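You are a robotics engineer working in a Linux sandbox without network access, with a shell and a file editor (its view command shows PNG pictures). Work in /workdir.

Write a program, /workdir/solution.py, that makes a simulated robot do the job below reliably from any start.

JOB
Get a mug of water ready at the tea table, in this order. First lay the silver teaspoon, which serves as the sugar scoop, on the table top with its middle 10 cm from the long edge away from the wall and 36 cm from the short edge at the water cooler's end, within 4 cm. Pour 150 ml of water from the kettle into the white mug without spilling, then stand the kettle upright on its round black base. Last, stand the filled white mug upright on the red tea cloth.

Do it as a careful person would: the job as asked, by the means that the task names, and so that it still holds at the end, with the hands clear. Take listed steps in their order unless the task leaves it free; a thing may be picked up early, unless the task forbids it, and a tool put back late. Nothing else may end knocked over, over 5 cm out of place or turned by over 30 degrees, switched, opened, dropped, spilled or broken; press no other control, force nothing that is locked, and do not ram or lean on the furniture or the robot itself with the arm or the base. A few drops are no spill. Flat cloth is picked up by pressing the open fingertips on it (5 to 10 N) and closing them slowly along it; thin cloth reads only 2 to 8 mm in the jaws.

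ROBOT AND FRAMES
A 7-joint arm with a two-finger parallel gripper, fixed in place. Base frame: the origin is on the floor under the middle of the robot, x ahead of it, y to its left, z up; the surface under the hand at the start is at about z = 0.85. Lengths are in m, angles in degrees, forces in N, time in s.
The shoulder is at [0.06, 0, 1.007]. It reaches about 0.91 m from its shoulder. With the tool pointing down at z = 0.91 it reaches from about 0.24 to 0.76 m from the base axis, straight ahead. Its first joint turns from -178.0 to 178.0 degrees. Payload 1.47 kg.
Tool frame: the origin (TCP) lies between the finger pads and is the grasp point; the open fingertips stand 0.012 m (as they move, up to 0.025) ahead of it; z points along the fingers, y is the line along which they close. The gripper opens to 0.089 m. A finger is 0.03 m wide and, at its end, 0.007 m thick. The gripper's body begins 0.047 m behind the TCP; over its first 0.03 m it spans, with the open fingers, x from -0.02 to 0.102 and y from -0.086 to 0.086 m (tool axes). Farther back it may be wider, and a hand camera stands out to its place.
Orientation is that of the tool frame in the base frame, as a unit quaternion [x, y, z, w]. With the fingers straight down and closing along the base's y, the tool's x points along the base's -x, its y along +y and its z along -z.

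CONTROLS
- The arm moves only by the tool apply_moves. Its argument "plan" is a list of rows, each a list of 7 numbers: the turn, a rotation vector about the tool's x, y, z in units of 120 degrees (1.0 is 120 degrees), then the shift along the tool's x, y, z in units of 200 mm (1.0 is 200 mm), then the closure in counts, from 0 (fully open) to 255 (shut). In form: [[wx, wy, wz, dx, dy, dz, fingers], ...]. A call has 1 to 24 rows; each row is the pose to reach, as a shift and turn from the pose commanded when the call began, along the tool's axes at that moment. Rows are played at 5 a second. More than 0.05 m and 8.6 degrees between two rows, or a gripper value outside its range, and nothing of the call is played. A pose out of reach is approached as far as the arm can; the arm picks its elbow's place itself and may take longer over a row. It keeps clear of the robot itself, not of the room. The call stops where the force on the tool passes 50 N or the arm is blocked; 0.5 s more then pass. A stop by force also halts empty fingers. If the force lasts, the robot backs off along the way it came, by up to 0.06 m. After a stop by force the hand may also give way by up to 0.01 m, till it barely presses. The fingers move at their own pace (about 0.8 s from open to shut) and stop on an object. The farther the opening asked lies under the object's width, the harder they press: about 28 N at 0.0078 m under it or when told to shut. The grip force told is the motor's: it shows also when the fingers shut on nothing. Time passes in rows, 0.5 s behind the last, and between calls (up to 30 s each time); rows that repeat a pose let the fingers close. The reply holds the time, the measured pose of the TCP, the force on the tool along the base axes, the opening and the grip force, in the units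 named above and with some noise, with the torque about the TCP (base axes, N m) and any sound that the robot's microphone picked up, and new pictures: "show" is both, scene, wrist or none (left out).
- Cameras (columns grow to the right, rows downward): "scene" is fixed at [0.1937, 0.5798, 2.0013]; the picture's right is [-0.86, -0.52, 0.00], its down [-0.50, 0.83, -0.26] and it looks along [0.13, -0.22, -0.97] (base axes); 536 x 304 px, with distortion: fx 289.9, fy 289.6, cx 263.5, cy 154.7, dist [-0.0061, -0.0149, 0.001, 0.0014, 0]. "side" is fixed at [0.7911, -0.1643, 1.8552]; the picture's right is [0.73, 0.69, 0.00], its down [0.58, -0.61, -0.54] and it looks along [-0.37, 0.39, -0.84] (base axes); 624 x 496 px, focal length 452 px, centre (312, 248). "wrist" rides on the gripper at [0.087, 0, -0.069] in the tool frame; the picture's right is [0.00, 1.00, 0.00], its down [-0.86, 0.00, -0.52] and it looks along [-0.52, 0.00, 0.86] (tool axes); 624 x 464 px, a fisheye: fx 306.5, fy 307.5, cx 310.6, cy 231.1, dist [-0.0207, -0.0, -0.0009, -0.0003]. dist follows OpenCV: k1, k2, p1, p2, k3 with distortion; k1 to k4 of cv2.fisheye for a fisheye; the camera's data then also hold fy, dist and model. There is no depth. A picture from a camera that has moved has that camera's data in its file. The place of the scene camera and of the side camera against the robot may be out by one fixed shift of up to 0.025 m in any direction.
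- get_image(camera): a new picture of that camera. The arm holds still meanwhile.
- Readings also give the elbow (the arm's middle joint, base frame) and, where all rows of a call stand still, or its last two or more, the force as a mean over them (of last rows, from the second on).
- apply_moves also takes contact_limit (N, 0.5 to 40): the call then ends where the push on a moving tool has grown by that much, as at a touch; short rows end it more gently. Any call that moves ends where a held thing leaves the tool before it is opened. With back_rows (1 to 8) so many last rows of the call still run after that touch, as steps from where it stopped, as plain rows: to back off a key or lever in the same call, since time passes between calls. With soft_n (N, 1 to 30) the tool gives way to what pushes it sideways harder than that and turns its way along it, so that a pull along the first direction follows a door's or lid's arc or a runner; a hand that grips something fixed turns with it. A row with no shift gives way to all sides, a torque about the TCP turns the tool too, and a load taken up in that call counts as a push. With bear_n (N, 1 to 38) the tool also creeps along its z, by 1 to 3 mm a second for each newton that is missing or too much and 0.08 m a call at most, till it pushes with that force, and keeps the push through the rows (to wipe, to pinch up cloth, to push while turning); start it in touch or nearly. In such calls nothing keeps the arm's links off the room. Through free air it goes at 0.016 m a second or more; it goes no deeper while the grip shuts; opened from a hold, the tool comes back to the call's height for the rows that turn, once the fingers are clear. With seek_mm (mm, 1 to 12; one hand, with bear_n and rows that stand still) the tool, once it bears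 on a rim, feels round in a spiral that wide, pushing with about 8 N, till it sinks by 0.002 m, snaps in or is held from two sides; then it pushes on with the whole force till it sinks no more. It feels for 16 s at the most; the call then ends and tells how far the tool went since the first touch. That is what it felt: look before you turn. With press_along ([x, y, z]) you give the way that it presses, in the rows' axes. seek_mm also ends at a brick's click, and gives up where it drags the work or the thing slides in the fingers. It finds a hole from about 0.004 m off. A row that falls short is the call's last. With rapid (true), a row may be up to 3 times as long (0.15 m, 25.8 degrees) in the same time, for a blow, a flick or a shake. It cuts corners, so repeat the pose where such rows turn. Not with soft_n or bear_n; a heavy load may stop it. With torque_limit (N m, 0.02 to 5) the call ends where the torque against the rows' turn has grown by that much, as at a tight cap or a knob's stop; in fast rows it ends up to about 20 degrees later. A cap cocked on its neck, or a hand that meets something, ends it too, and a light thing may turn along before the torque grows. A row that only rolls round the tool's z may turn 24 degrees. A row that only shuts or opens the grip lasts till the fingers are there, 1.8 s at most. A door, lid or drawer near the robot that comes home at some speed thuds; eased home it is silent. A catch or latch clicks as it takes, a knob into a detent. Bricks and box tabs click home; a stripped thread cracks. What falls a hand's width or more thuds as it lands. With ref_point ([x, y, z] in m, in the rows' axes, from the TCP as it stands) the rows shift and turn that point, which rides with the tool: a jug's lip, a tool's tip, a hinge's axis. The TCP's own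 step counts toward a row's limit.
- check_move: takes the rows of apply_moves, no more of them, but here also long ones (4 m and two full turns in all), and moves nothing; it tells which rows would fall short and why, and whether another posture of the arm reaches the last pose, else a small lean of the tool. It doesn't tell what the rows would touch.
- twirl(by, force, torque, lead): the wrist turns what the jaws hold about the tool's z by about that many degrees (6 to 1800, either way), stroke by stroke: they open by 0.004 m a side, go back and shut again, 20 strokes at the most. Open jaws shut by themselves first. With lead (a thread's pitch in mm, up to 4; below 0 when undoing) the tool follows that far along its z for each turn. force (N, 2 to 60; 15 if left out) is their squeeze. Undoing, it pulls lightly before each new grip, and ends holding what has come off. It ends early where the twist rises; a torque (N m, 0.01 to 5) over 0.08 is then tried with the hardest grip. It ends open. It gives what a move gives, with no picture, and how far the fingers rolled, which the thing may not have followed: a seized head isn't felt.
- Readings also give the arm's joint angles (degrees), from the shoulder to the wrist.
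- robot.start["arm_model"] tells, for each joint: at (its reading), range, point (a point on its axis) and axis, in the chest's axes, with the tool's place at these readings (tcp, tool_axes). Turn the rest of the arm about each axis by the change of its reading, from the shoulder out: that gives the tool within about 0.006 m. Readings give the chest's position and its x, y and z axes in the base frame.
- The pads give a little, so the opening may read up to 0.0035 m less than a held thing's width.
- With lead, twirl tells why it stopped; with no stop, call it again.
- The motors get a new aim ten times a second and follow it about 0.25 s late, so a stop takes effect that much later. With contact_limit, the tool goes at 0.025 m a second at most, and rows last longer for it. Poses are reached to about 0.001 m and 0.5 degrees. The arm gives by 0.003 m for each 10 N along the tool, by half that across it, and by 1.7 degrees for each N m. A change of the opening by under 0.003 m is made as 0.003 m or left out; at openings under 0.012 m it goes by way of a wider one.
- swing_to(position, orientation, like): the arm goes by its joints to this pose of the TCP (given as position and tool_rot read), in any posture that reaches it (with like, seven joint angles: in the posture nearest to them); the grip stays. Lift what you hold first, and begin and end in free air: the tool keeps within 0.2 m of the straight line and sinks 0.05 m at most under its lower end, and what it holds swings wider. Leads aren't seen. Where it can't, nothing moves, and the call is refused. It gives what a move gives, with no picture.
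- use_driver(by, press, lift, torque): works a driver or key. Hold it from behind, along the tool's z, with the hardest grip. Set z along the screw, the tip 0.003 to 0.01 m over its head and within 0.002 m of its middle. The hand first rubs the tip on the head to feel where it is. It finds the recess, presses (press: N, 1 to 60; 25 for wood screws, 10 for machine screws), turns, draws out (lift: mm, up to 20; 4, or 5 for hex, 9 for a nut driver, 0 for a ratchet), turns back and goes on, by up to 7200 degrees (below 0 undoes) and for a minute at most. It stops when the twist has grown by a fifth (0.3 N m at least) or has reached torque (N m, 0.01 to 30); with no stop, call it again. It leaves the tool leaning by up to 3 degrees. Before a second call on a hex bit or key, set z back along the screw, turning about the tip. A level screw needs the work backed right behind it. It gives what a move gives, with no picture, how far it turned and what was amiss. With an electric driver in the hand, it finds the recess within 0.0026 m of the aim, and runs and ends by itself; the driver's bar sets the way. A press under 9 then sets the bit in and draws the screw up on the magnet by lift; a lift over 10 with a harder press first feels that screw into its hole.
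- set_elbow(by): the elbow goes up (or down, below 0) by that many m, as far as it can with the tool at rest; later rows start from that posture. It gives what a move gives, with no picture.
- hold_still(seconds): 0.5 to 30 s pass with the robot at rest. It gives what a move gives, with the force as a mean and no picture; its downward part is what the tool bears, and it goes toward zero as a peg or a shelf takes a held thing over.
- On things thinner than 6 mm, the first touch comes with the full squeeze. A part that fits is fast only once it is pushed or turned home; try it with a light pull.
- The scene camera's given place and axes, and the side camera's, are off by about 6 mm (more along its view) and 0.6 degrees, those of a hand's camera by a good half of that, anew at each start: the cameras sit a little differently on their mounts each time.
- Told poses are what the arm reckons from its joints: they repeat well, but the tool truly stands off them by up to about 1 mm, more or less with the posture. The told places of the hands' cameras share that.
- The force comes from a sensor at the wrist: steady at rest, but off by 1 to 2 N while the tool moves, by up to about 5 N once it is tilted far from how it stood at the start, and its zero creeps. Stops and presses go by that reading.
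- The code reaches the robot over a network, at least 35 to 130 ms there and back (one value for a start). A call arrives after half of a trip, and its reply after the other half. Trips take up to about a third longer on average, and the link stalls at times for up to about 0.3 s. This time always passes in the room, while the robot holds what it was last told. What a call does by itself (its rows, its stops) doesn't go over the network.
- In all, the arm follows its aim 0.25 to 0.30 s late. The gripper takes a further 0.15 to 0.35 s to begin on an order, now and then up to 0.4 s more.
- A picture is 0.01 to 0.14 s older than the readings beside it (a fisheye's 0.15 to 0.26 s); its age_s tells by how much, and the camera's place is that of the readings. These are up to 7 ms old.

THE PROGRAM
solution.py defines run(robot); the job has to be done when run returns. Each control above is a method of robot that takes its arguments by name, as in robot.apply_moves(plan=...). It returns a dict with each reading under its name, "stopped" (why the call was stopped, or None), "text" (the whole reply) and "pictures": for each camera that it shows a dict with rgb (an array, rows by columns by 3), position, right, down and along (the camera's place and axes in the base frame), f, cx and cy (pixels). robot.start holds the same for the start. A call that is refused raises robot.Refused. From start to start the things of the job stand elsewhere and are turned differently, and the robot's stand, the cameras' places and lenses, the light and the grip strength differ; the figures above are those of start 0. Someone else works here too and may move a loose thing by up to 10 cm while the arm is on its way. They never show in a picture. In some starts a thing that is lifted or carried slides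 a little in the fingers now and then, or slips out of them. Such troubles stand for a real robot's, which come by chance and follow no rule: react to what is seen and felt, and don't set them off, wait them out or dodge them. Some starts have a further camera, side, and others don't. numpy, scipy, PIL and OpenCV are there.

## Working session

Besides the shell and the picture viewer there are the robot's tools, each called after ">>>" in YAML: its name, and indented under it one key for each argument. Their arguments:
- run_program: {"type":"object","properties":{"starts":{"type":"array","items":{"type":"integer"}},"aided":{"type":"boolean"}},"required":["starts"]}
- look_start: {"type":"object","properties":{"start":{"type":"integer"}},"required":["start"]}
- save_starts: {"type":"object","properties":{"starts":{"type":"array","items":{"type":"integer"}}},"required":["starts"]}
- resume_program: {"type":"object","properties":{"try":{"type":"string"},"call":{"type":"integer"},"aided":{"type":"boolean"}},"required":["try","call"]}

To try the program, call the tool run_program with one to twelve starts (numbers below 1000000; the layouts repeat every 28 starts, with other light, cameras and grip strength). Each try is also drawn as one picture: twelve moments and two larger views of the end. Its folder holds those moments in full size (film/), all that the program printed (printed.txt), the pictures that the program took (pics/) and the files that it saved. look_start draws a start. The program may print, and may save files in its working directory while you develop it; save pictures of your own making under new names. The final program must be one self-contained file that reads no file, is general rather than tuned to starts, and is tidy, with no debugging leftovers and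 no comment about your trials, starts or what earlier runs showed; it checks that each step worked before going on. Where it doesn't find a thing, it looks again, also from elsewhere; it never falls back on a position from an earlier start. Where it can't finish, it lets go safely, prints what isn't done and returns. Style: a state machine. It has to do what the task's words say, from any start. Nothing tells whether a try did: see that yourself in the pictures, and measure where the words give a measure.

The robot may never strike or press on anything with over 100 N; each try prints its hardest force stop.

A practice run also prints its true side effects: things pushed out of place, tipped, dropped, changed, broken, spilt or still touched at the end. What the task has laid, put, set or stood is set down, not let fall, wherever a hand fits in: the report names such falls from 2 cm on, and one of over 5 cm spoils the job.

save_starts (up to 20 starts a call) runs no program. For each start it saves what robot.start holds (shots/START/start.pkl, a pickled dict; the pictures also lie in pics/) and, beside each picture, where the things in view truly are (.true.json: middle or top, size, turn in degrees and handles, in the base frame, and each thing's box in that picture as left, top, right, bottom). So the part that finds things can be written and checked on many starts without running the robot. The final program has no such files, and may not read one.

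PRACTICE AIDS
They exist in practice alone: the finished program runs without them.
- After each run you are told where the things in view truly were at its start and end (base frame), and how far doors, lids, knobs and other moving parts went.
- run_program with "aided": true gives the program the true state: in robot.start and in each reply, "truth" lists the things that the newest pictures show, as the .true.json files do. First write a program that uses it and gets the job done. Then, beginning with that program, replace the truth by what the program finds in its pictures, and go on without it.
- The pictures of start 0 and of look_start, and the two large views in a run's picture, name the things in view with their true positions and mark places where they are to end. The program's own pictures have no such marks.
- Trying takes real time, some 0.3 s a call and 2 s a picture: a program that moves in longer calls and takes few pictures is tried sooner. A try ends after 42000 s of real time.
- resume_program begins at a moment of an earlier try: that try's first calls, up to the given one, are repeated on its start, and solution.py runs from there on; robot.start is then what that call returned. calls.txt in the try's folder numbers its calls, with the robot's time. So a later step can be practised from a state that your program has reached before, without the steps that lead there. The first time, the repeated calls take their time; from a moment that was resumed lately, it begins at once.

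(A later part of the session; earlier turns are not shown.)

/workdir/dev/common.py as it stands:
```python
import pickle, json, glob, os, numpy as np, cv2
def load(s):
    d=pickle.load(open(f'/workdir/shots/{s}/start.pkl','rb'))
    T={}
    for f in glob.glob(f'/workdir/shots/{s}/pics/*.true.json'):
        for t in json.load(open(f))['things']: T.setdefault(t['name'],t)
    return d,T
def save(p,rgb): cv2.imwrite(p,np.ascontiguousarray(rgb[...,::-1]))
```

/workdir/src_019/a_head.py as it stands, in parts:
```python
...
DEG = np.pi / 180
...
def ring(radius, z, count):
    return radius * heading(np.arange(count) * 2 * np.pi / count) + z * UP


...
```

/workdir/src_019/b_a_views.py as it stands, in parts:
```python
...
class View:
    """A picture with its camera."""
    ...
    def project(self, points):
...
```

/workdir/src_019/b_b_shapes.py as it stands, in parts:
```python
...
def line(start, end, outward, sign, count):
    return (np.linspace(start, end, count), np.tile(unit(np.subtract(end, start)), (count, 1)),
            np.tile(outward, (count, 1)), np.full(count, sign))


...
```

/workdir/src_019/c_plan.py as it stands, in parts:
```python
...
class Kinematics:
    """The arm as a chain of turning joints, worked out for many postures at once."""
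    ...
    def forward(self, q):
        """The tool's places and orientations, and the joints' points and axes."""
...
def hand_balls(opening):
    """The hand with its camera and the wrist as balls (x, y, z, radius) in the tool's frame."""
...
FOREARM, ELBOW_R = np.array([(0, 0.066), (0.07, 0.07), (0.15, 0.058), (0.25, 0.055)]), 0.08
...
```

```bash
cd /workdir; cat dev/spy.py; cat dev/r1.py; ls data | wc -l; ls data/019_start114; grep -l "robot's body" data/*/* 2>/dev/null | head -30
```

```text
# ===================================== DEV ONLY =====================================
import pickle, time as _time
def _tr(reply):
    T={}
    for t in reply.get('truth',[]) or []:
        n=t['name']
        while n in T: n+='+'
        T[n]=t
    return T
def _kpose(T):
    k=T['kettle']; l=T['kettle lid']
    y=-unit(l['axis']); d=np.array(l['centre'])-np.array(k['centre']); d-=y*(d@y)
    loc=axes([-0.0276,0,0.101],[0,1,0]); R=axes(d,y)@loc.T
    if (np.array(l['pivot'])-l['centre'])@R[:,0]<0: R=axes(d,-y)@loc.T
    return Pose(np.array(l['centre'])-R@[0,0,0.199],R)
class Spy:
    def __init__(s,robot):
        s._r=robot; s.start=robot.start; s.Refused=robot.Refused; s.log=[]; s.T=_tr(robot.start); s.n=0; s.tag=''; s.last=robot.start
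        s._keep('start',{},robot.start)
    def _keep(s,name,kw,r):
        e={k:v for k,v in r.items() if k not in('pictures','text')}
        e['pictures']={c:{k:v for k,v in p.items() if k!='rgb'} for c,p in (r.get('pictures') or {}).items()}
        e.update(call=name,n=s.n,tag=s.tag,kw={k:v for k,v in kw.items() if k!='plan'}); e['text']=r.get('text','')[:700]; s.log.append(e)
        if 'position' in r: s.last=r
        T=_tr(r)
        for k,t in T.items():
            if k in s.T and 'centre' in t and not k.endswith('+') and k!='kettle lid':
                d=np.array(t['centre'])-s.T[k]['centre']; held=JOB and JOB.held
                if np.linalg.norm(d)>0.004 and not (held and held in k and k!='kettle base'):
                    print('   [moved]',s.n,s.tag,k,np.round(d,3),'yaw',s.T[k].get('yaw'),t.get('yaw'),'tilt',t.get('tilt'),'tcp dist %.2f'%np.linalg.norm(np.array(s.last['position'])-t['centre']))
        s.T.update(T)
        for line in r.get('text','').split('\n'):
            if any(w in line for w in('sound','heard','thud','click','short','reach')): print('   [text]',s.n,line[:150])
        if r.get('stopped') and not kw.get('contact_limit'): print('   [stop]',s.n,r['stopped'])
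    def __getattr__(s,name):
        def f(**kw):
            t0=_time.time(); r=getattr(s._r,name)(**kw); s.n+=1; s._keep(name,kw,r); s.log[-1]['wall']=_time.time()-t0
            if _time.time()-T0>WALL_LIMIT: raise SystemExit('watchdog')
            return r
        return f
JOB=None; T0=_time.time(); WALL_LIMIT=16000
def _wrap_states():
    for st in State:
        n=st.name.lower()
        if hasattr(Job,n):
            def g(self,_f=getattr(Job,n),_n=n):
                self.arm.robot.tag=_n; print('>>',_n,'call',self.arm.robot.n,'t',self.arm.reply['time']); return _f(self)
            setattr(Job,n,g)
_wrap_states()
def run(robot):
    global JOB
    spy=Spy(robot); t0=_time.process_time()
    import threading,os,sys
    def _kill():
        pickle.dump(spy.log,open('log.pkl','wb')); print('hard watchdog',flush=True); os._exit(1)
    tm=threading.Timer(WALL_LIMIT+300,_kill); tm.daemon=True; tm.start()
    try:
        JOB=Job(spy)
        if 'dev_main' in globals(): dev_main(JOB)
        else: JOB.run()
    finally:
        pickle.dump(spy.log,open('log.pkl','wb')); print('calls',spy.n,'sim',spy.last['time'],'cpu %.0f'%(_time.process_time()-t0),'wall %.0f'%(_time.time()-T0))
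from vs import *
from vs import _kpose
def state(d,n):
    L=pickle.load(open('/workdir/data/'+d+'/log.pkl','rb')); T={}; mugs={}
    for e in L:
        if e['n']>n: break
        if 'position' in e: last=e
        for t in e.get('truth') or []:
            if t['name']=='mug': mugs[tuple(np.round(t['centre'][:2],1))]=t
            else: T[t['name']]=t
    m0=[t for t in L[0]['truth'] if t['name']=='mug']
    w=World(); w.table=truth(T,'table')
    for k in('kettle','base','spoon'): setattr(w,k,truth(T,k))
    c=T['tea cloth']; w.cloth=Pose.upright(*c['centre'][:2])
    w.mug=mk(m0[0],0.019,TABLE_Z); w.others=[(mk(m,0.019,TABLE_Z),True) for m in m0[1:]]
    w.others+=[(Pose.upright(*t['centre'][:2]),False) for n_,t in T.items() if 'jar' in n_ and 'lid' not in n_]
    return w,last,Kinematics(L[0]),T
def parts(P,q,balls,ob):
    p,R,joints,directions=P.kin.forward(q[None]); hand=(p[:,None]+balls[:,:3]@R.transpose(0,2,1))[0]
    along=directions[0,4]*np.sign(directions[0,4]@(joints[0,3]-joints[0,5])); fore=joints[0,5]+FOREARM[:,:1]*along
    C=np.vstack([hand,fore,joints[0,3]]); r=np.r_[balls[:,3],FOREARM[:,1],ELBOW_R]
    g=ob.clearance(C[:,None],r[:,None]); i=g.argmin()
    return 'min %.3f ball %d/%d at %s own %.3f slack %.0f'%(g[i],i,len(hand),np.round(ob.to_table@C[i],3),np.linalg.norm((hand-P.kin.shoulder)[:,:2],axis=1).min()-0.14,P.kin.slack(q[None])[0]/DEG)
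def tb(w,p): a=w.table.inverse()@p; return '%s yaw %.0f'%(np.round(a.p,3),a.yaw/DEG)
if __name__=='__main__':
    w,last,kin,T=state('018_start86',73); P=Planner(kin,w); q=np.radians(last['joint angles']); print(last['joint angles'],list(T))
    for k in('kettle','base','mug'): print(k,tb(w,getattr(w,k)))
    print([tb(w,o[0]) for o in w.others]); print(tb(w,pose_in(last)),pose_in(last).R.round(2))
    print(parts(P,q,hand_balls(last['opening']),Obstacles(w)))
    a=pose_in(last)
    for dz in(0.02,0.05,0.1,0.15,0.2):
        q,miss=kin.solve(q[None],a.p[None]+UP*dz,a.R[None],8); q=q[0]; print(dz,miss.round(4),(q/DEG).round(),parts(P,q,hand_balls(last['opening']),Obstacles(w)))
    w,last,kin,T=state('018_start96',64); P=Planner(kin,w); q=np.radians(last['joint angles']); print(last['joint angles'])
    for k in('kettle','base','mug'): print(k,tb(w,getattr(w,k)))
    print([tb(w,o[0]) for o in w.others]); grip=w.kettle.inverse()@pose_in(last)
    print(parts(P,q,np.vstack([hand_balls(0.046),placed(grip.inverse(),KETTLE_SHELL)]),Obstacles(w,('kettle','base'))))
    print(P.haul('kettle',Pose(w.kettle.p,turn(UP*w.kettle.yaw)),grip,q,w.seat)[:2])
46
calls.txt
film
film.png
log.pkl
pics
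printed.txt
solution.py
data/013_start76/log.pkl
data/018_start97/log.pkl
data/018_start97/printed.txt
data/018_start99/printed.txt
data/019_start114/log.pkl
data/019_start114/printed.txt
```

```bash
cd /workdir; cat data/019_start114/printed.txt | cut -c1-220 | grep -v '^   m ' | head -150
```

```text
>> survey call 0 t 0.0
   found spoon 2,3/0 mug -0,2/5 kettle 2,3/-0 base 2,2/0 cloth ? others 3 
>> take_spoon call 9 t 13.1
   sight close spoon q0.90 shift 0 err 2,3/0
   sight between spoon q0.79 shift 1 err 2,4/0
>> lay_spoon call 16 t 32.3
   touch spoon True z -0.1
>> survey call 21 t 44.7
   found spoon 2,3/-0 mug -0,2/-5 kettle 2,3/-0 base 2,3/0 cloth ? others 3 
>> take_kettle call 28 t 57.0
   swing off [ 1.  0. -0.  0. -0. -0.  0.]
   sight lift q0.73 shift 3 err 0,1/-0
   sight lift q0.43 shift 1 err 1,-0/-1
   in hand [  3. -12.  -3.] err lip [0. 1. 5.] foot [-2. -3.  4.]
   in hand [  4. -13.  -5.] err lip [-0.  1.  3.] foot [-1. -4.  3.]
   weight 13.29 slope 25
>> pour call 43 t 91.5
   pour plan room 0.019 yaw 165 h 0.13
   in hand [  4. -16.  -6.] err lip [-1. -2. -0.] foot [  1. -10.   1.]
   sight above mug q0.92 shift 1 err 1,2/-5
   in hand [ 2. -2. -4.] err lip [ 1. -1.  1.] foot [  1. -10.   2.]
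   in hand [ 6.  1. -4.] err lip [ 1. -1.  3.] foot [-0.  2.  2.]
   poured 150 onset 73.1
   in hand [ 7. -7. -7.] err lip [1. 1. 3.] foot [-0.  2.  3.]
>> seat_kettle call 66 t 138.1
   sight above base q1.00 shift 1 err 2,2/0
   [text] 69 out of reach, approached as far as the arm can: row 5 (row 5: the arm would meet the robot's body; short by 0.019 m and 3.0 degrees)
SEAT_KETTLE: a move was cut short (the tool is off its way)
>> recover call 69 t 146.4
   [text] 70 out of reach, approached as far as the arm can: row 3 (row 3: the arm would meet the robot's body; short by 0.012 m and 0.0 degrees)
RECOVER: a move was cut short (the tool is off its way)
>> recover call 70 t 148.2
   [text] 71 out of reach, approached as far as the arm can: row 2 (row 2: the arm would meet the robot's body; short by 0.012 m and 0.0 degrees)
RECOVER: a move was cut short (the tool is off its way)
>> recover call 71 t 149.9
   in hand [  8. -11.  -9.] err lip [1. 0. 2.] foot [ 1. -1.  2.]
   touch kettle True z 2.6
>> survey call 77 t 164.8
   swing off [ 1. -0. -0.  1. -2. -0.  2.]
   swing off [ 0.  0.  0. -0.  0.  0. -0.]
   swing off [-4. -0.  2.  0.  1. -0. -1.]
   found spoon 1,3/-0 mug 0,2/-5 kettle 1,2/0 base 2,3/0 cloth ? others 3 
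>> take_kettle call 88 t 186.4
   swing off [-5. -0.  4.  0.  1. -0. -1.]
   sight lift q0.74 shift 1 err 0,1/-1
   sight lift q0.42 shift 1 err -0,0/-1
   in hand [ -1. -12.  -1.] err lip [1. 0. 3.] foot [-2. -7.  2.]
   in hand [ -1. -13.   0.] err lip [-0.  0.  3.] foot [-1. -5.  2.]
   weight 12.03 slope 7
>> seat_kettle call 104 t 223.3
   in hand [ -2. -13.   0.] err lip [0. 1. 3.] foot [-1. -5.  2.]
   touch kettle True z 2.3
   [text] 111 out of reach, approached as far as the arm can: row 4 (row 4: the arm would meet the robot's body; short by 0.008 m and 0.0 degrees)
SEAT_KETTLE: a move was cut short (the tool is off its way)
>> recover call 111 t 239.6
>> survey call 111 t 239.6
   swing off [-4.  0.  3.  0.  1. -1. -1.]
   swing off [-1. -0.  1.  0.  0.  0. -0.]
   found spoon 2,2/-0 mug -0,2/5 kettle 0,-1/-1 base 2,2/0 cloth ? others 3 MISSING {'kettle'}
   found spoon 6,3/-1 mug 1,2/5 kettle 10,-2/-15 base 2,2/0 cloth ? others 3 
>> take_mug call 127 t 267.7
   sight close mug q0.78 shift 1 err -1,2/5
   gauge 140 meter 150
   sight between mug q0.45 shift 1 err -1,1/5
>> set_mug call 134 t 283.0
   touch mug True z 1.7
>> survey call 139 t 302.2
   found spoon 2,2/-1 mug 1,1/-5 kettle 10,-2/-15 base 2,2/0 cloth ? others 3 MISSING {'kettle'}
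   found spoon 2,2/-1 mug 2,1/0 kettle 10,-2/-15 base 2,2/0 cloth ? others 3 MISSING {'kettle', 'base'}
   found spoon 2,2/-0 mug 1,1/-5 kettle 10,-2/-15 base 1,2/0 cloth ? others 3 MISSING {'kettle'}
Done, with about 140 ml of water in the mug.
calls 157 sim 330.5 cpu 49 wall 8251
```

```bash
cd /workdir/dev; export OMP_NUM_THREADS=1 OPENBLAS_NUM_THREADS=1; cat > o1.py <<'E'
from r1 import *
import glob
for f in sorted(glob.glob('/workdir/data/*/log.pkl')):
    L=pickle.load(open(f,'rb'))
    if 'arm_model' not in L[0]: continue
    kin=Kinematics(L[0])
    for i,e in enumerate(L):
        if "robot's body" in e.get('text',''):
            q=np.radians(e['joint angles']); p,R,j,d=kin.forward(q[None]); 
            print(f.split('/')[3],e['n'],e['tag'],np.round(q/DEG),'tcp',p[0].round(3),'z',R[0][:,2].round(2),'x',R[0][:,0].round(2))
            print('    joints',j[0].round(3).tolist())
            print('    ',[l for l in e['text'].split('\n') if 'body' in l][0][:200])
E
python3 o1.py; python3 - <<'E'
import pickle
L=pickle.load(open('/workdir/data/019_start114/log.pkl','rb'))
print(L[0]['arm_model'])
E
```

```text
018_start97 119 seat_kettle [-48. -26. 119. 103. 113. -18. -83.] tcp [0.338 0.568 1.104] z [ 0.67  0.64 -0.38] x [0.25 0.29 0.93]
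    joints [[0.06, 0.0, 1.007], [0.06, 0.0, 1.007], [-0.025, 0.094, 1.271], [-0.007, 0.141, 1.26], [0.117, 0.461, 1.186], [0.117, 0.461, 1.186], [0.237, 0.472, 1.16]]
     out of reach, approached as far as the arm can: row 12 (row 12: the arm would meet the robot's body; short by 0.019 m and 0.0 degrees)
019_start114 69 seat_kettle [ 91. -10.  27. 154.  80. -56. -39.] tcp [0.116 0.415 1.047] z [ 0.55  0.78 -0.31] x [0.12 0.3  0.95]
    joints [[0.06, 0.0, 1.007], [0.06, 0.0, 1.007], [0.061, -0.051, 1.296], [0.036, -0.005, 1.304], [-0.065, 0.232, 1.066], [-0.065, 0.232, 1.066], [0.034, 0.299, 1.094]]
     out of reach, approached as far as the arm can: row 5 (row 5: the arm would meet the robot's body; short by 0.019 m and 3.0 degrees)
019_start114 70 recover [ 91. -12.  27. 153.  82. -54. -43.] tcp [0.118 0.414 1.06 ] z [ 0.55  0.77 -0.31] x [0.12 0.3  0.95]
    joints [[0.06, 0.0, 1.007], [0.06, 0.0, 1.007], [0.061, -0.061, 1.293], [0.036, -0.016, 1.303], [-0.067, 0.236, 1.081], [-0.067, 0.236, 1.081], [0.035, 0.298, 1.107]]
     out of reach, approached as far as the arm can: row 3 (row 3: the arm would meet the robot's body; short by 0.012 m and 0.0 degrees)
019_start114 71 recover [ 91. -12.  27. 153.  82. -55. -43.] tcp [0.117 0.415 1.059] z [ 0.55  0.77 -0.31] x [0.12 0.3  0.95]
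    joints [[0.06, 0.0, 1.007], [0.06, 0.0, 1.007], [0.061, -0.06, 1.294], [0.036, -0.015, 1.303], [-0.068, 0.236, 1.08], [-0.068, 0.236, 1.08], [0.035, 0.299, 1.106]]
     out of reach, approached as far as the arm can: row 2 (row 2: the arm would meet the robot's body; short by 0.012 m and 0.0 degrees)
019_start114 111 seat_kettle:go [ 169.  -15.  -47.  148. -114.   72.  126.] tcp [-0.015  0.485  1.012] z [ 0.46  0.88 -0.14] x [-0.1   0.21  0.97]
    joints [[0.06, 0.0, 1.007], [0.06, 0.0, 1.007], [0.134, -0.015, 1.29], [0.108, 0.03, 1.299], [-0.079, 0.252, 1.101], [-0.079, 0.252, 1.101], [-0.084, 0.354, 1.033]]
     out of reach, approached as far as the arm can: row 4 (row 4: the arm would meet the robot's body; short by 0.008 m and 0.0 degrees)
{'at': [47.43, -14.98, 1.41, 85.94, 0.33, 109.0, -131.1], 'range': [[-175.0, 175.0], [-116.0, 118.0], [-175.0, 175.0], [-3.0, 181.0], [-175.0, 175.0], [-95.0, 178.0], [-175.0, 175.0]], 'point': [[0.06, 0.0, 0.0], [0.06, 0.0, 0.0], [0.0088, -0.0558, 0.283], [0.0421, -0.0176, 0.2966], [0.2379, 0.2078, 0.4816], [0.2379, 0.2078, 0.4816], [0.2879, 0.265, 0.3846]], 'axis': [[0.0, 0.0, 1.0], [-0.7365, 0.6764, 0.0], [-0.1749, -0.1904, 0.966], [-0.7523, 0.6588, -0.0064], [0.6212, 0.7126, 0.3261], [-0.7536, 0.6573, -0.0009], [0.0011, -0.0001, -1.0]], 'slides': [False, False, False, False, False, False, False], 'tcp': [0.2881, 0.265, 0.2348], 'tool_axes': [[-1.0, 0.0, -0.0011], [0.0, 1.0, -0.0001], [0.0011, -0.0001, -1.0]]}
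```

View /workdir/data/019_start114/film.png

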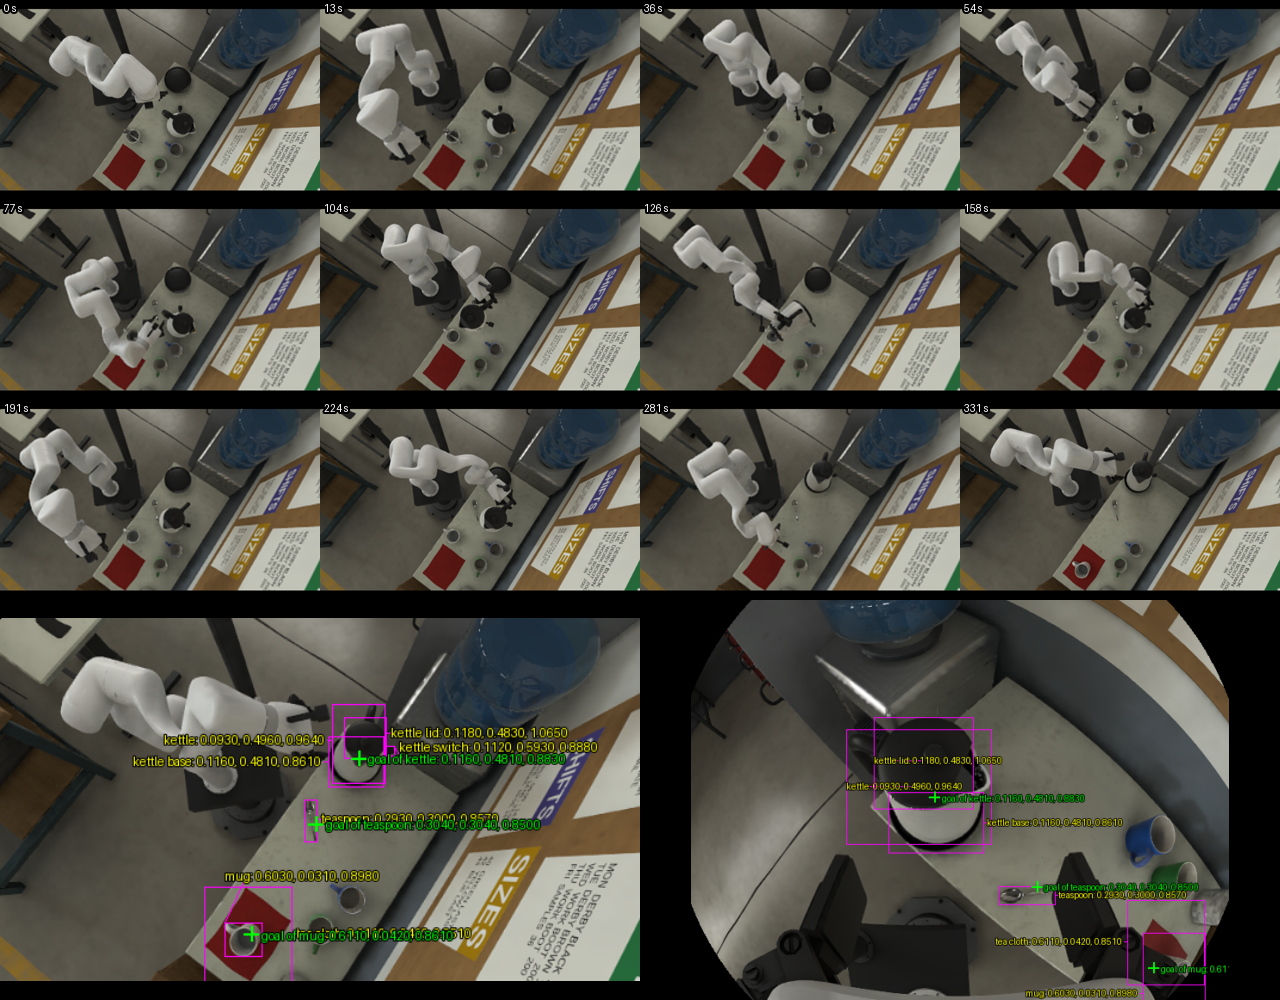

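```bash
cd /workdir; ls data/019_start114/film data/019_start114/pics | head -60; python3 - <<'E'
from PIL import Image
a=Image.open('/workdir/start0/pics/000_scene.png'); b=Image.open('/workdir/start0/pics/000_side.png')
W=Image.new('RGB',(1072+936,744)); W.paste(a.resize((1072,608),Image.LANCZOS),(0,0)); W.paste(b.resize((936,744),Image.LANCZOS),(1072,0)); W.save('/tmp/a.png')
E
```

```text
data/019_start114/film:
00_0s.png
01_13s.png
02_36s.png
03_54s.png
04_77s.png
05_104s.png
06_126s.png
07_158s.png
08_191s.png
09_224s.png
10_281s.png
11_331s.png

data/019_start114/pics:
000_scene.json
000_scene.png
000_side.json
000_side.png
000_wrist.json
000_wrist.png
001_scene.json
001_scene.png
005_wrist.json
005_wrist.png
007_wrist.json
007_wrist.png
010_wrist.json
010_wrist.png
011_scene.json
011_scene.png
015_wrist.json
015_wrist.png
019_wrist.json
019_wrist.png
031_wrist.json
031_wrist.png
034_wrist.json
034_wrist.png
036_wrist.json
036_wrist.png
043_wrist.json
043_wrist.png
047_wrist.json
047_wrist.png
053_wrist.json
053_wrist.png
056_wrist.json
056_wrist.png
060_wrist.json
060_wrist.png
061_scene.json
061_scene.png
063_wrist.json
063_wrist.png
064_scene.json
064_scene.png
066_wrist.json
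066_wrist.png
083_wrist.json
```

View /tmp/a.png

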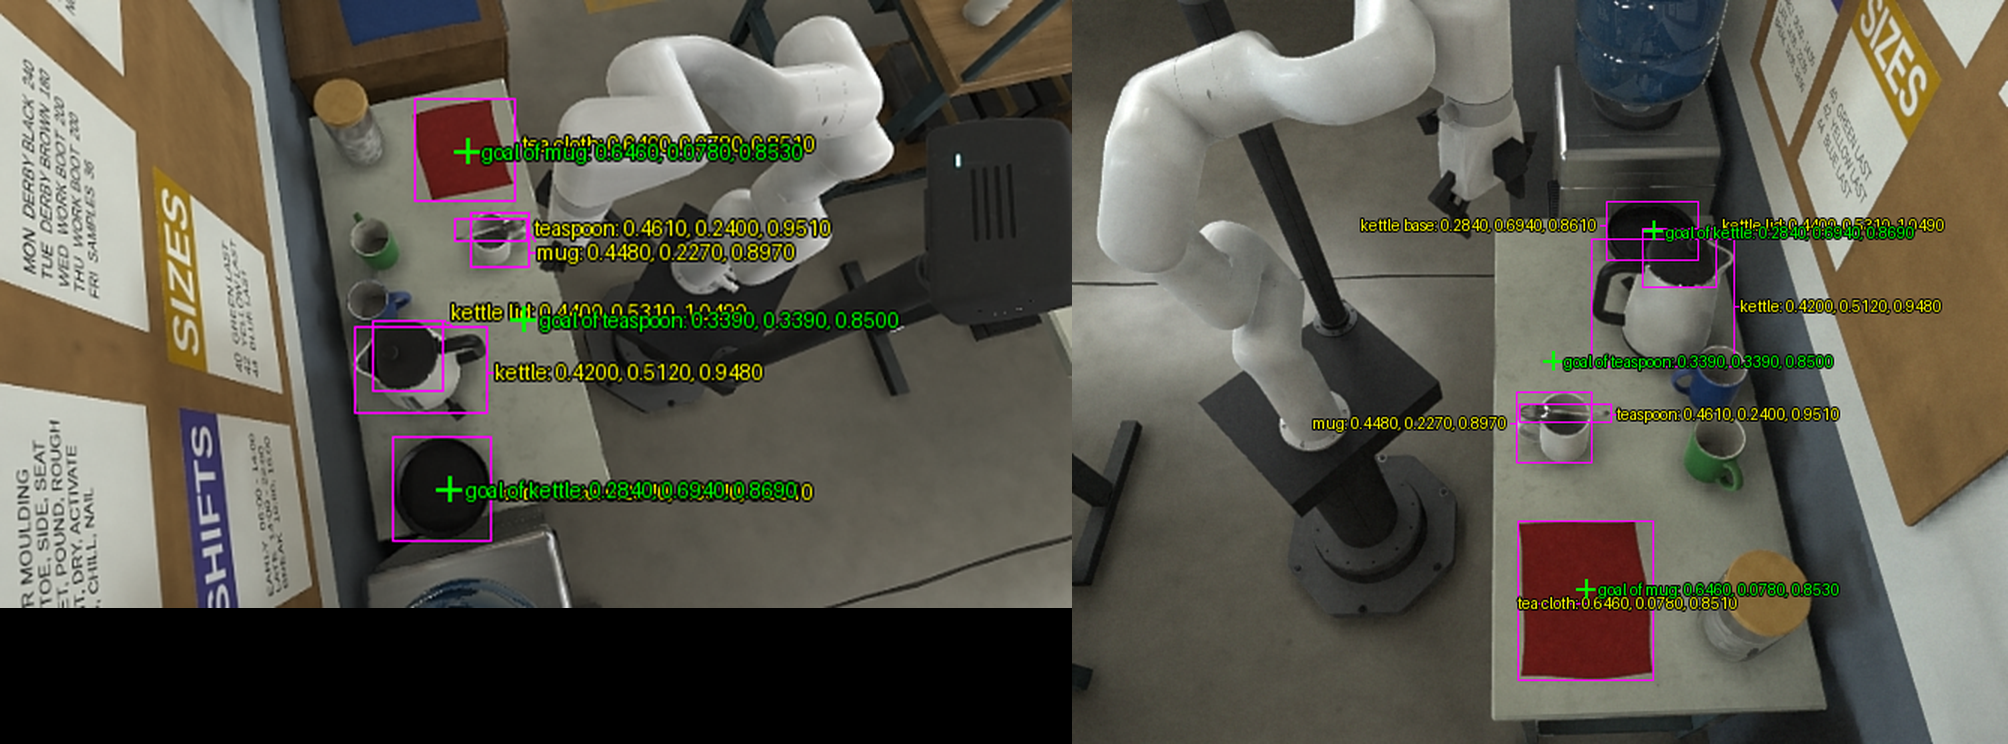

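```bash
cd /workdir/dev; cat > o2.py <<'E'
from r1 import *
import json,glob
from scipy.optimize import least_squares
from PIL import Image,ImageDraw
def load(p):
    j=json.load(open(p+'.json')); j['rgb']=np.array(Image.open(p+'.png').convert('RGB')); 
    return j
sh=sorted(glob.glob('/workdir/shots/*/start.pkl'))
S=pickle.load(open('/workdir/shots/0/start.pkl','rb'))
V={k:View(p) for k,p in S['pictures'].items()}
def res(x):
    out=[]
    foot=np.array([x[0],x[1],x[2]])
    out+=list(V['side'].project(foot)-[174,213]); out+=list(V['scene'].project(foot)-[365,186])
    out+=list(V['side'].project(np.array([x[0],x[1],x[3]]))-[88,5]); out+=list(V['scene'].project(np.array([x[0],x[1],x[4]]))-[450,144])
    return out
r=least_squares(res,[-0.1,0.2,0.75,1.3,1.5]); print(r.x,np.round(r.fun,1))
x=r.x
ims=[]
for s in sh[:12]:
    S=pickle.load(open(s,'rb')); p=S['pictures'].get('side') or S['pictures']['scene']; v=View(p)
    im=Image.fromarray(p['rgb']); d=ImageDraw.Draw(im)
    for z in np.arange(0.75,1.7,0.1):
        px=v.project(np.array([x[0],x[1],0])+ring(0.025,z,12)); d.line([tuple(a) for a in px]+[tuple(px[0])],fill=(255,0,0))
    ims.append(im.resize((500,380)))
W=Image.new('RGB',(2000,1140))
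for i,im in enumerate(ims): W.paste(im,(i%4*500,i//4*380))
W.save('/tmp/a.png')
E
python3 o2.py
```

```text
[-0.09345832  0.1600671   0.73319509  1.38624214  1.31594349] [ 2.3  1.   3.5 -2.6  0.4 -0.2  0.4  0.8]
```

View /tmp/a.png

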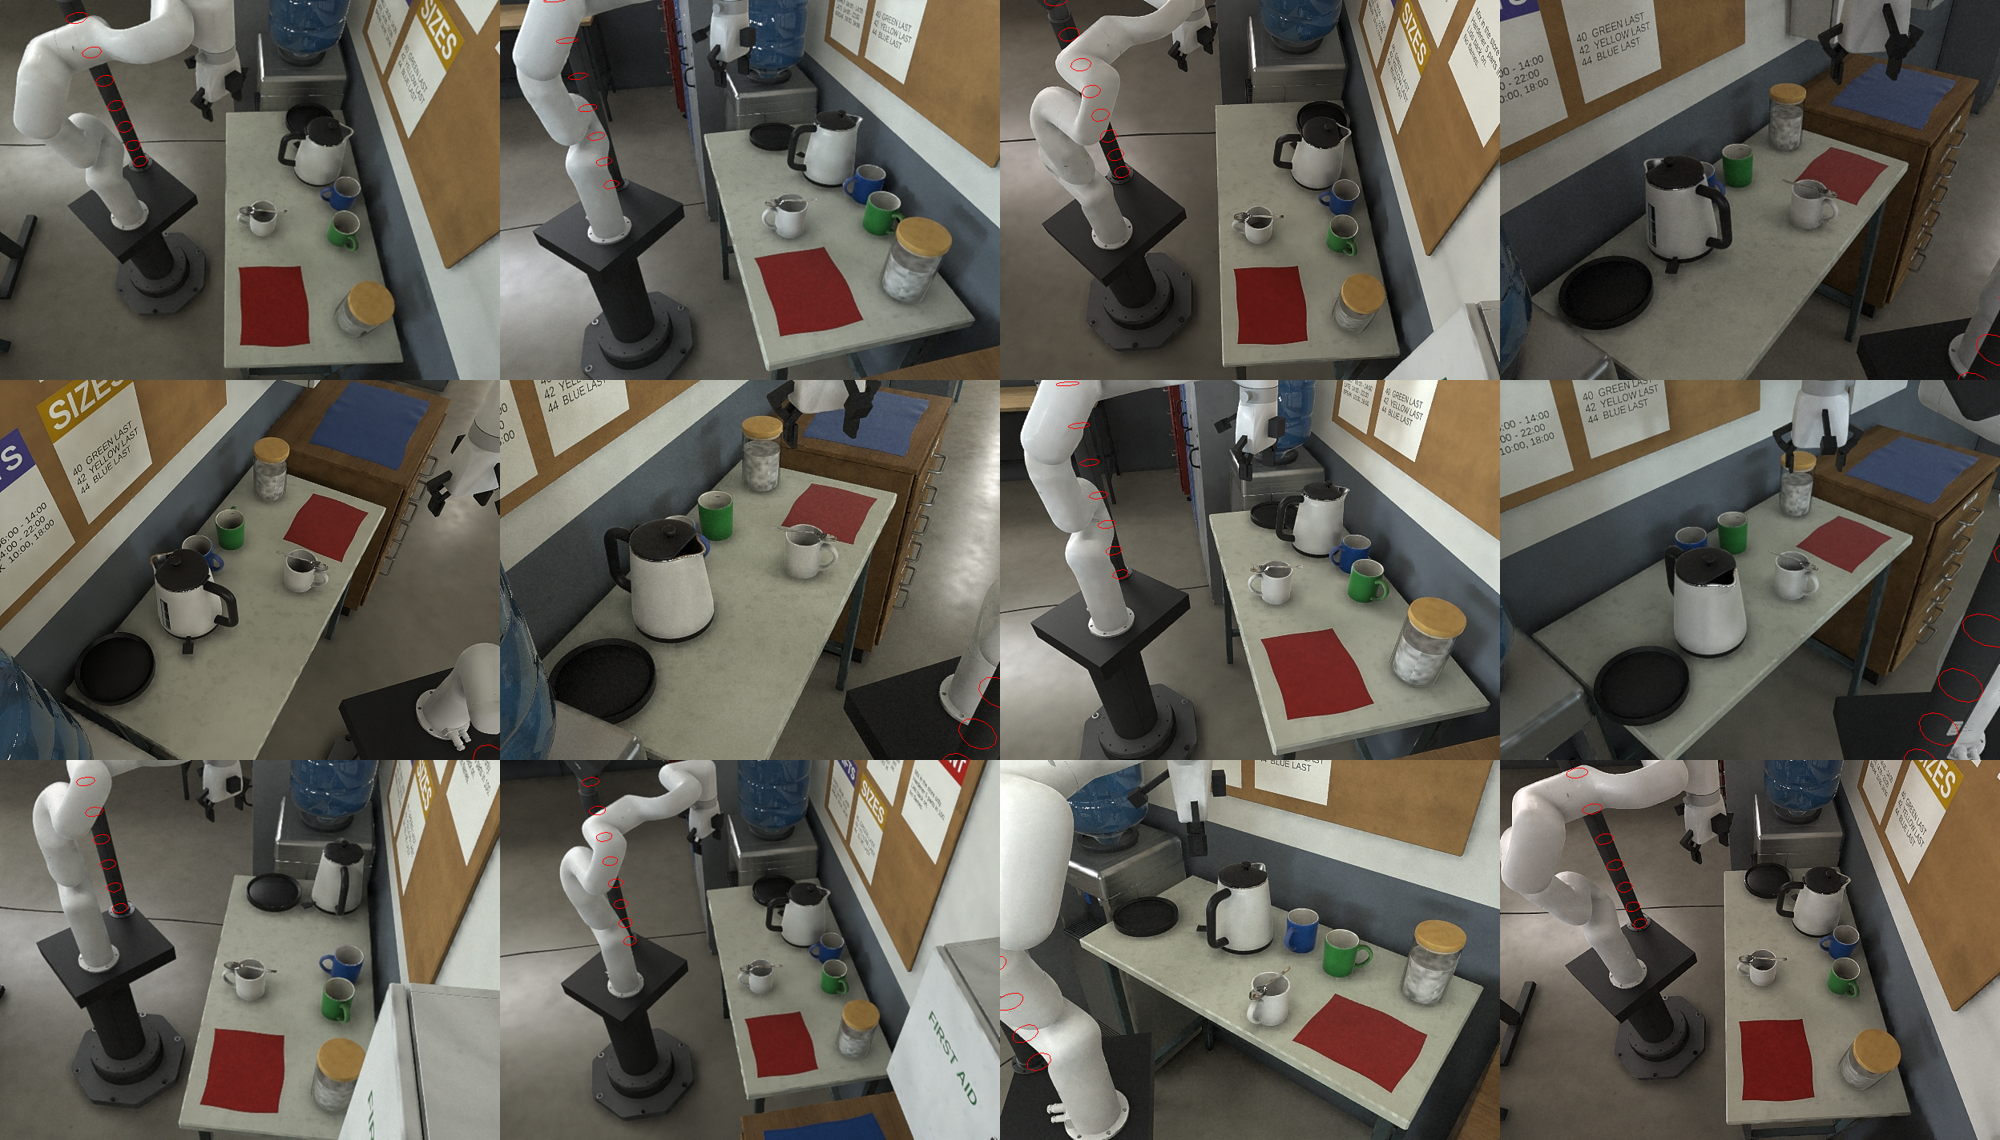

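```bash
cd /workdir/dev; cat > o3.py <<'E'
from r1 import *
import glob
M=np.array([-0.10,0.16])
rows=[]
for f in sorted(glob.glob('/workdir/data/*/log.pkl')):
    L=pickle.load(open(f,'rb'))
    if 'arm_model' not in L[0]: continue
    kin=Kinematics(L[0]); E=[e for e in L if 'joint angles' in e]
    q=np.radians([e['joint angles'] for e in E]); p,R,j,d=kin.forward(q)
    along=d[:,4]*np.sign(np.sum(d[:,4]*(j[:,3]-j[:,5]),1,keepdims=True)); fore=j[:,5:6]+FOREARM[:,:1]*along[:,None]
    hb=hand_balls(0.05); hand=p[:,None]+hb[:,:3]@R.transpose(0,2,1)
    g=lambda c,r:(np.linalg.norm(c[...,:2]-M,axis=-1)-r)
    for e,a,b,c,h in zip(E,g(j[:,3],0),g(fore,FOREARM[:,1]).min(1),g(j[:,2],0),g(hand,hb[:,3]).min(1)):
        rows.append((f.split('/')[3],e['n'],e['tag'],a,b,c,h,"robot's body" in e.get('text','')))
for k,name in((3,'elbow centre'),(4,'forearm gap'),(6,'hand gap')):
    print(name); seen=set()
    for r in sorted(rows,key=lambda r:r[k]):
        if (r[0],round(r[k],2)) in seen and not r[7]: continue
        seen.add((r[0],round(r[k],2))); print('  ',r[0],r[1],r[2],np.round(r[3:7],3),r[7])
        if len(seen)>11: break
E
python3 o3.py; grep -n "body" ../data/018_start99/printed.txt; cat tp.py
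```

```text
elbow centre
   013_start74 11 take_spoon [0.09  0.11  0.084 0.435] False
   013_start69 76 seat_kettle [0.092 0.087 0.108 0.329] False
   013_start58 11 take_spoon [0.094 0.11  0.089 0.434] False
   018_start97 119 seat_kettle [0.095 0.096 0.1   0.322] True
   018_start85 5 survey:survey [0.097 0.041 0.114 0.327] False
   018_start110 59 take_kettle:lift [0.1   0.131 0.081 0.251] False
   014_start74 33 seat_kettle [0.1   0.1   0.116 0.271] False
   019_start125 107 seat_kettle [0.103 0.045 0.135 0.266] False
   013_start76 10 take_spoon [0.104 0.068 0.114 0.383] False
   019_start132 100 survey:survey [0.105 0.054 0.119 0.338] False
   018_start110 61 take_kettle:lift [0.106 0.137 0.086 0.252] False
   018_start96 73 survey:survey [0.106 0.028 0.129 0.295] False
forearm gap
   019_start114 71 recover [ 0.222 -0.011  0.273  0.055] True
   019_start114 70 recover [ 0.223 -0.011  0.274  0.056] True
   019_start114 69 seat_kettle [ 0.214 -0.01   0.265  0.055] True
   019_start114 68 seat_kettle [0.208 0.001 0.26  0.075] False
   019_start138 11 make_room:lift [0.217 0.006 0.258 0.155] False
   018_start108 166 survey:survey [0.167 0.008 0.203 0.185] False
   019_start114 111 seat_kettle:go [0.245 0.009 0.292 0.065] True
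   019_start121 83 survey:survey [0.17  0.01  0.205 0.185] False
   018_start96 77 survey:survey [0.186 0.01  0.222 0.186] False
   013_start58 67 seat_kettle [0.241 0.011 0.29  0.104] False
   019_start136 104 survey:survey [0.169 0.012 0.204 0.187] False
   018_start93 82 survey:survey [0.17  0.013 0.206 0.189] False
   018_start84 145 survey:survey [0.176 0.015 0.211 0.184] False
   018_start108 74 survey:survey [0.174 0.016 0.209 0.188] False
hand gap
   019_start114 69 seat_kettle [ 0.214 -0.01   0.265  0.055] True
   019_start114 71 recover [ 0.222 -0.011  0.273  0.055] True
   019_start114 70 recover [ 0.223 -0.011  0.274  0.056] True
   013_start76 55 pour [0.494 0.077 0.507 0.061] False
   019_start114 111 seat_kettle:go [0.245 0.009 0.292 0.065] True
   013_start76 56 pour [0.487 0.092 0.5   0.07 ] False
   018_start86 73 seat_kettle:go [0.195 0.037 0.239 0.072] False
   019_start125 13 survey:survey [0.261 0.019 0.292 0.095] False
   019_start114 146 survey:survey [0.27  0.025 0.301 0.097] False
   013_start58 67 seat_kettle [0.241 0.011 0.29  0.104] False
   019_start114 106 seat_kettle [0.195 0.022 0.244 0.111] False
   019_start127 80 survey:survey [0.258 0.07  0.302 0.128] False
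   018_start86 70 seat_kettle [0.136 0.034 0.179 0.132] False
   018_start96 79 survey:survey [0.297 0.073 0.332 0.138] False
20:   [text] 46 out of reach, approached as far as the arm can: row 14 (row 14: the arm would meet the robot's body; short by 0.006 m and 3.0 degrees)
23:   [stop] 47 stopped in row 1: the arm was blocked (forearm on the robot's body); the commanded pose is now the measured one
28:   [stop] 50 stopped in row 1: the arm was blocked (forearm on the robot's body); the commanded pose is now the measured one
29:RECOVER: a move was cut short (stopped in row 1: the arm was blocked (forearm on the robot's body); the commanded pose is now the measured one)
from common import *
import time,sys
exec(''.join(open('/workdir/src/'+f).read() for f in ['a_head.py','w_world.py','c_plan.py']))
def tworld(T,seed=0):
    w=World(); t=T['tea table top']; w.table=Pose.upright(*t['top'][:2],t['yaw']*DEG)
    def mk(n,off,z=TABLE_Z):
        o=T[n]; y=o.get('yaw',0)*DEG; c=np.array(o['centre'])-off*heading(y); return Pose.upright(c[0],c[1],y,z)
    w.kettle=mk('kettle',0.0276); w.mug=mk('mug',0.019); w.base=mk('kettle base',0); w.cloth=mk('tea cloth',0); w.spoon=mk('teaspoon',0,0.942)
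    r=np.random.default_rng(seed)
    for i in range(50):
        u,v=r.uniform(-.045,.032),r.uniform(.10,.185)
        w.others=[(w.table@Pose.upright(u,v,-90*DEG,0),True),(w.table@Pose.upright(u+.124,v-.027,20*DEG,0),True),(w.table@Pose.upright(0.35,0.12,0,0),False)]
        if Obstacles(w,('kettle','table','base')).clearance(w.kettle@KETTLE_SHELL[:,:3],KETTLE_SHELL[:,3])>.01 or i>40: break
    return w
def info(w,P,kg):
    po=P.pour(w.kettle,sagged(kg.plan),kg.posture); se=P.haul('kettle',po.plan[1][-1],sagged(kg.plan),po.posture,w.seat)
    return ' z%s pour %.3f %.0f h%.2f'%(np.round(kg.plan.R[1:,2],2),po.room,wrap(po.plan[0].yaw-w.table.yaw)/DEG,po.plan[0].carry)+(' seat %.3f %.0f h%.2f'%(se.room,wrap(se.plan[-1].yaw-w.table.yaw)/DEG,se.plan[-2].p[2]-TABLE_Z) if se.plan else ' noseat')
if __name__=='__main__':
  for s in [int(x) for x in sys.argv[1:]] or range(28):
    d,T=load(s); w=tworld(T,s); P=Planner(Kinematics(d),w); t0=time.time(); k=w.table.inverse()@w.kettle; out=str(s)
    def shift():
        sh=P.kettle_shift(); e=sh.plan[1][-1]; r=' SHIFT %.3f %s %.0f loop %s %.0fs'%(sh.room,np.round(w.table.R.T@(e.p-w.kettle.p),2),wrap(e.yaw-w.table.yaw)/DEG,sh.plan[0] in LOOP_GRIPS,time.time()-t0); w.kettle=e; return r
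    sg=P.spoon_grip()
    if sg.room<LEAST_ROOM: out+=shift(); sg=P.spoon_grip()
    pl=P.haul('spoon',w.spoon,sg.plan,sg.posture,w.spoon_goal).plan[-1]
    out+=' sp %.3f %s off %.0f spin %.0f'%(sg.room,sg.plan.R[0,[0,2]].round(1),1000*np.linalg.norm(pl.p-w.spoon_goal),wrap(pl.yaw-w.spoon.yaw)/DEG); w.spoon=pl
    kg=P.kettle_grip(True)
    if kg.room<LEAST_ROOM: out+=shift(); kg=P.kettle_grip(True)
    out+=' | ke %.3f'%kg.room+info(w,P,kg); w.kettle=Pose(w.seat,w.kettle.R); mg=P.mug_grip()
    out+=' | mug %.3f %.0f q7 %.0f %.0fs'%(mg.room,mg.plan.yaw/DEG,mg.posture[6]/DEG,time.time()-t0)
    print(out,flush=True)
```

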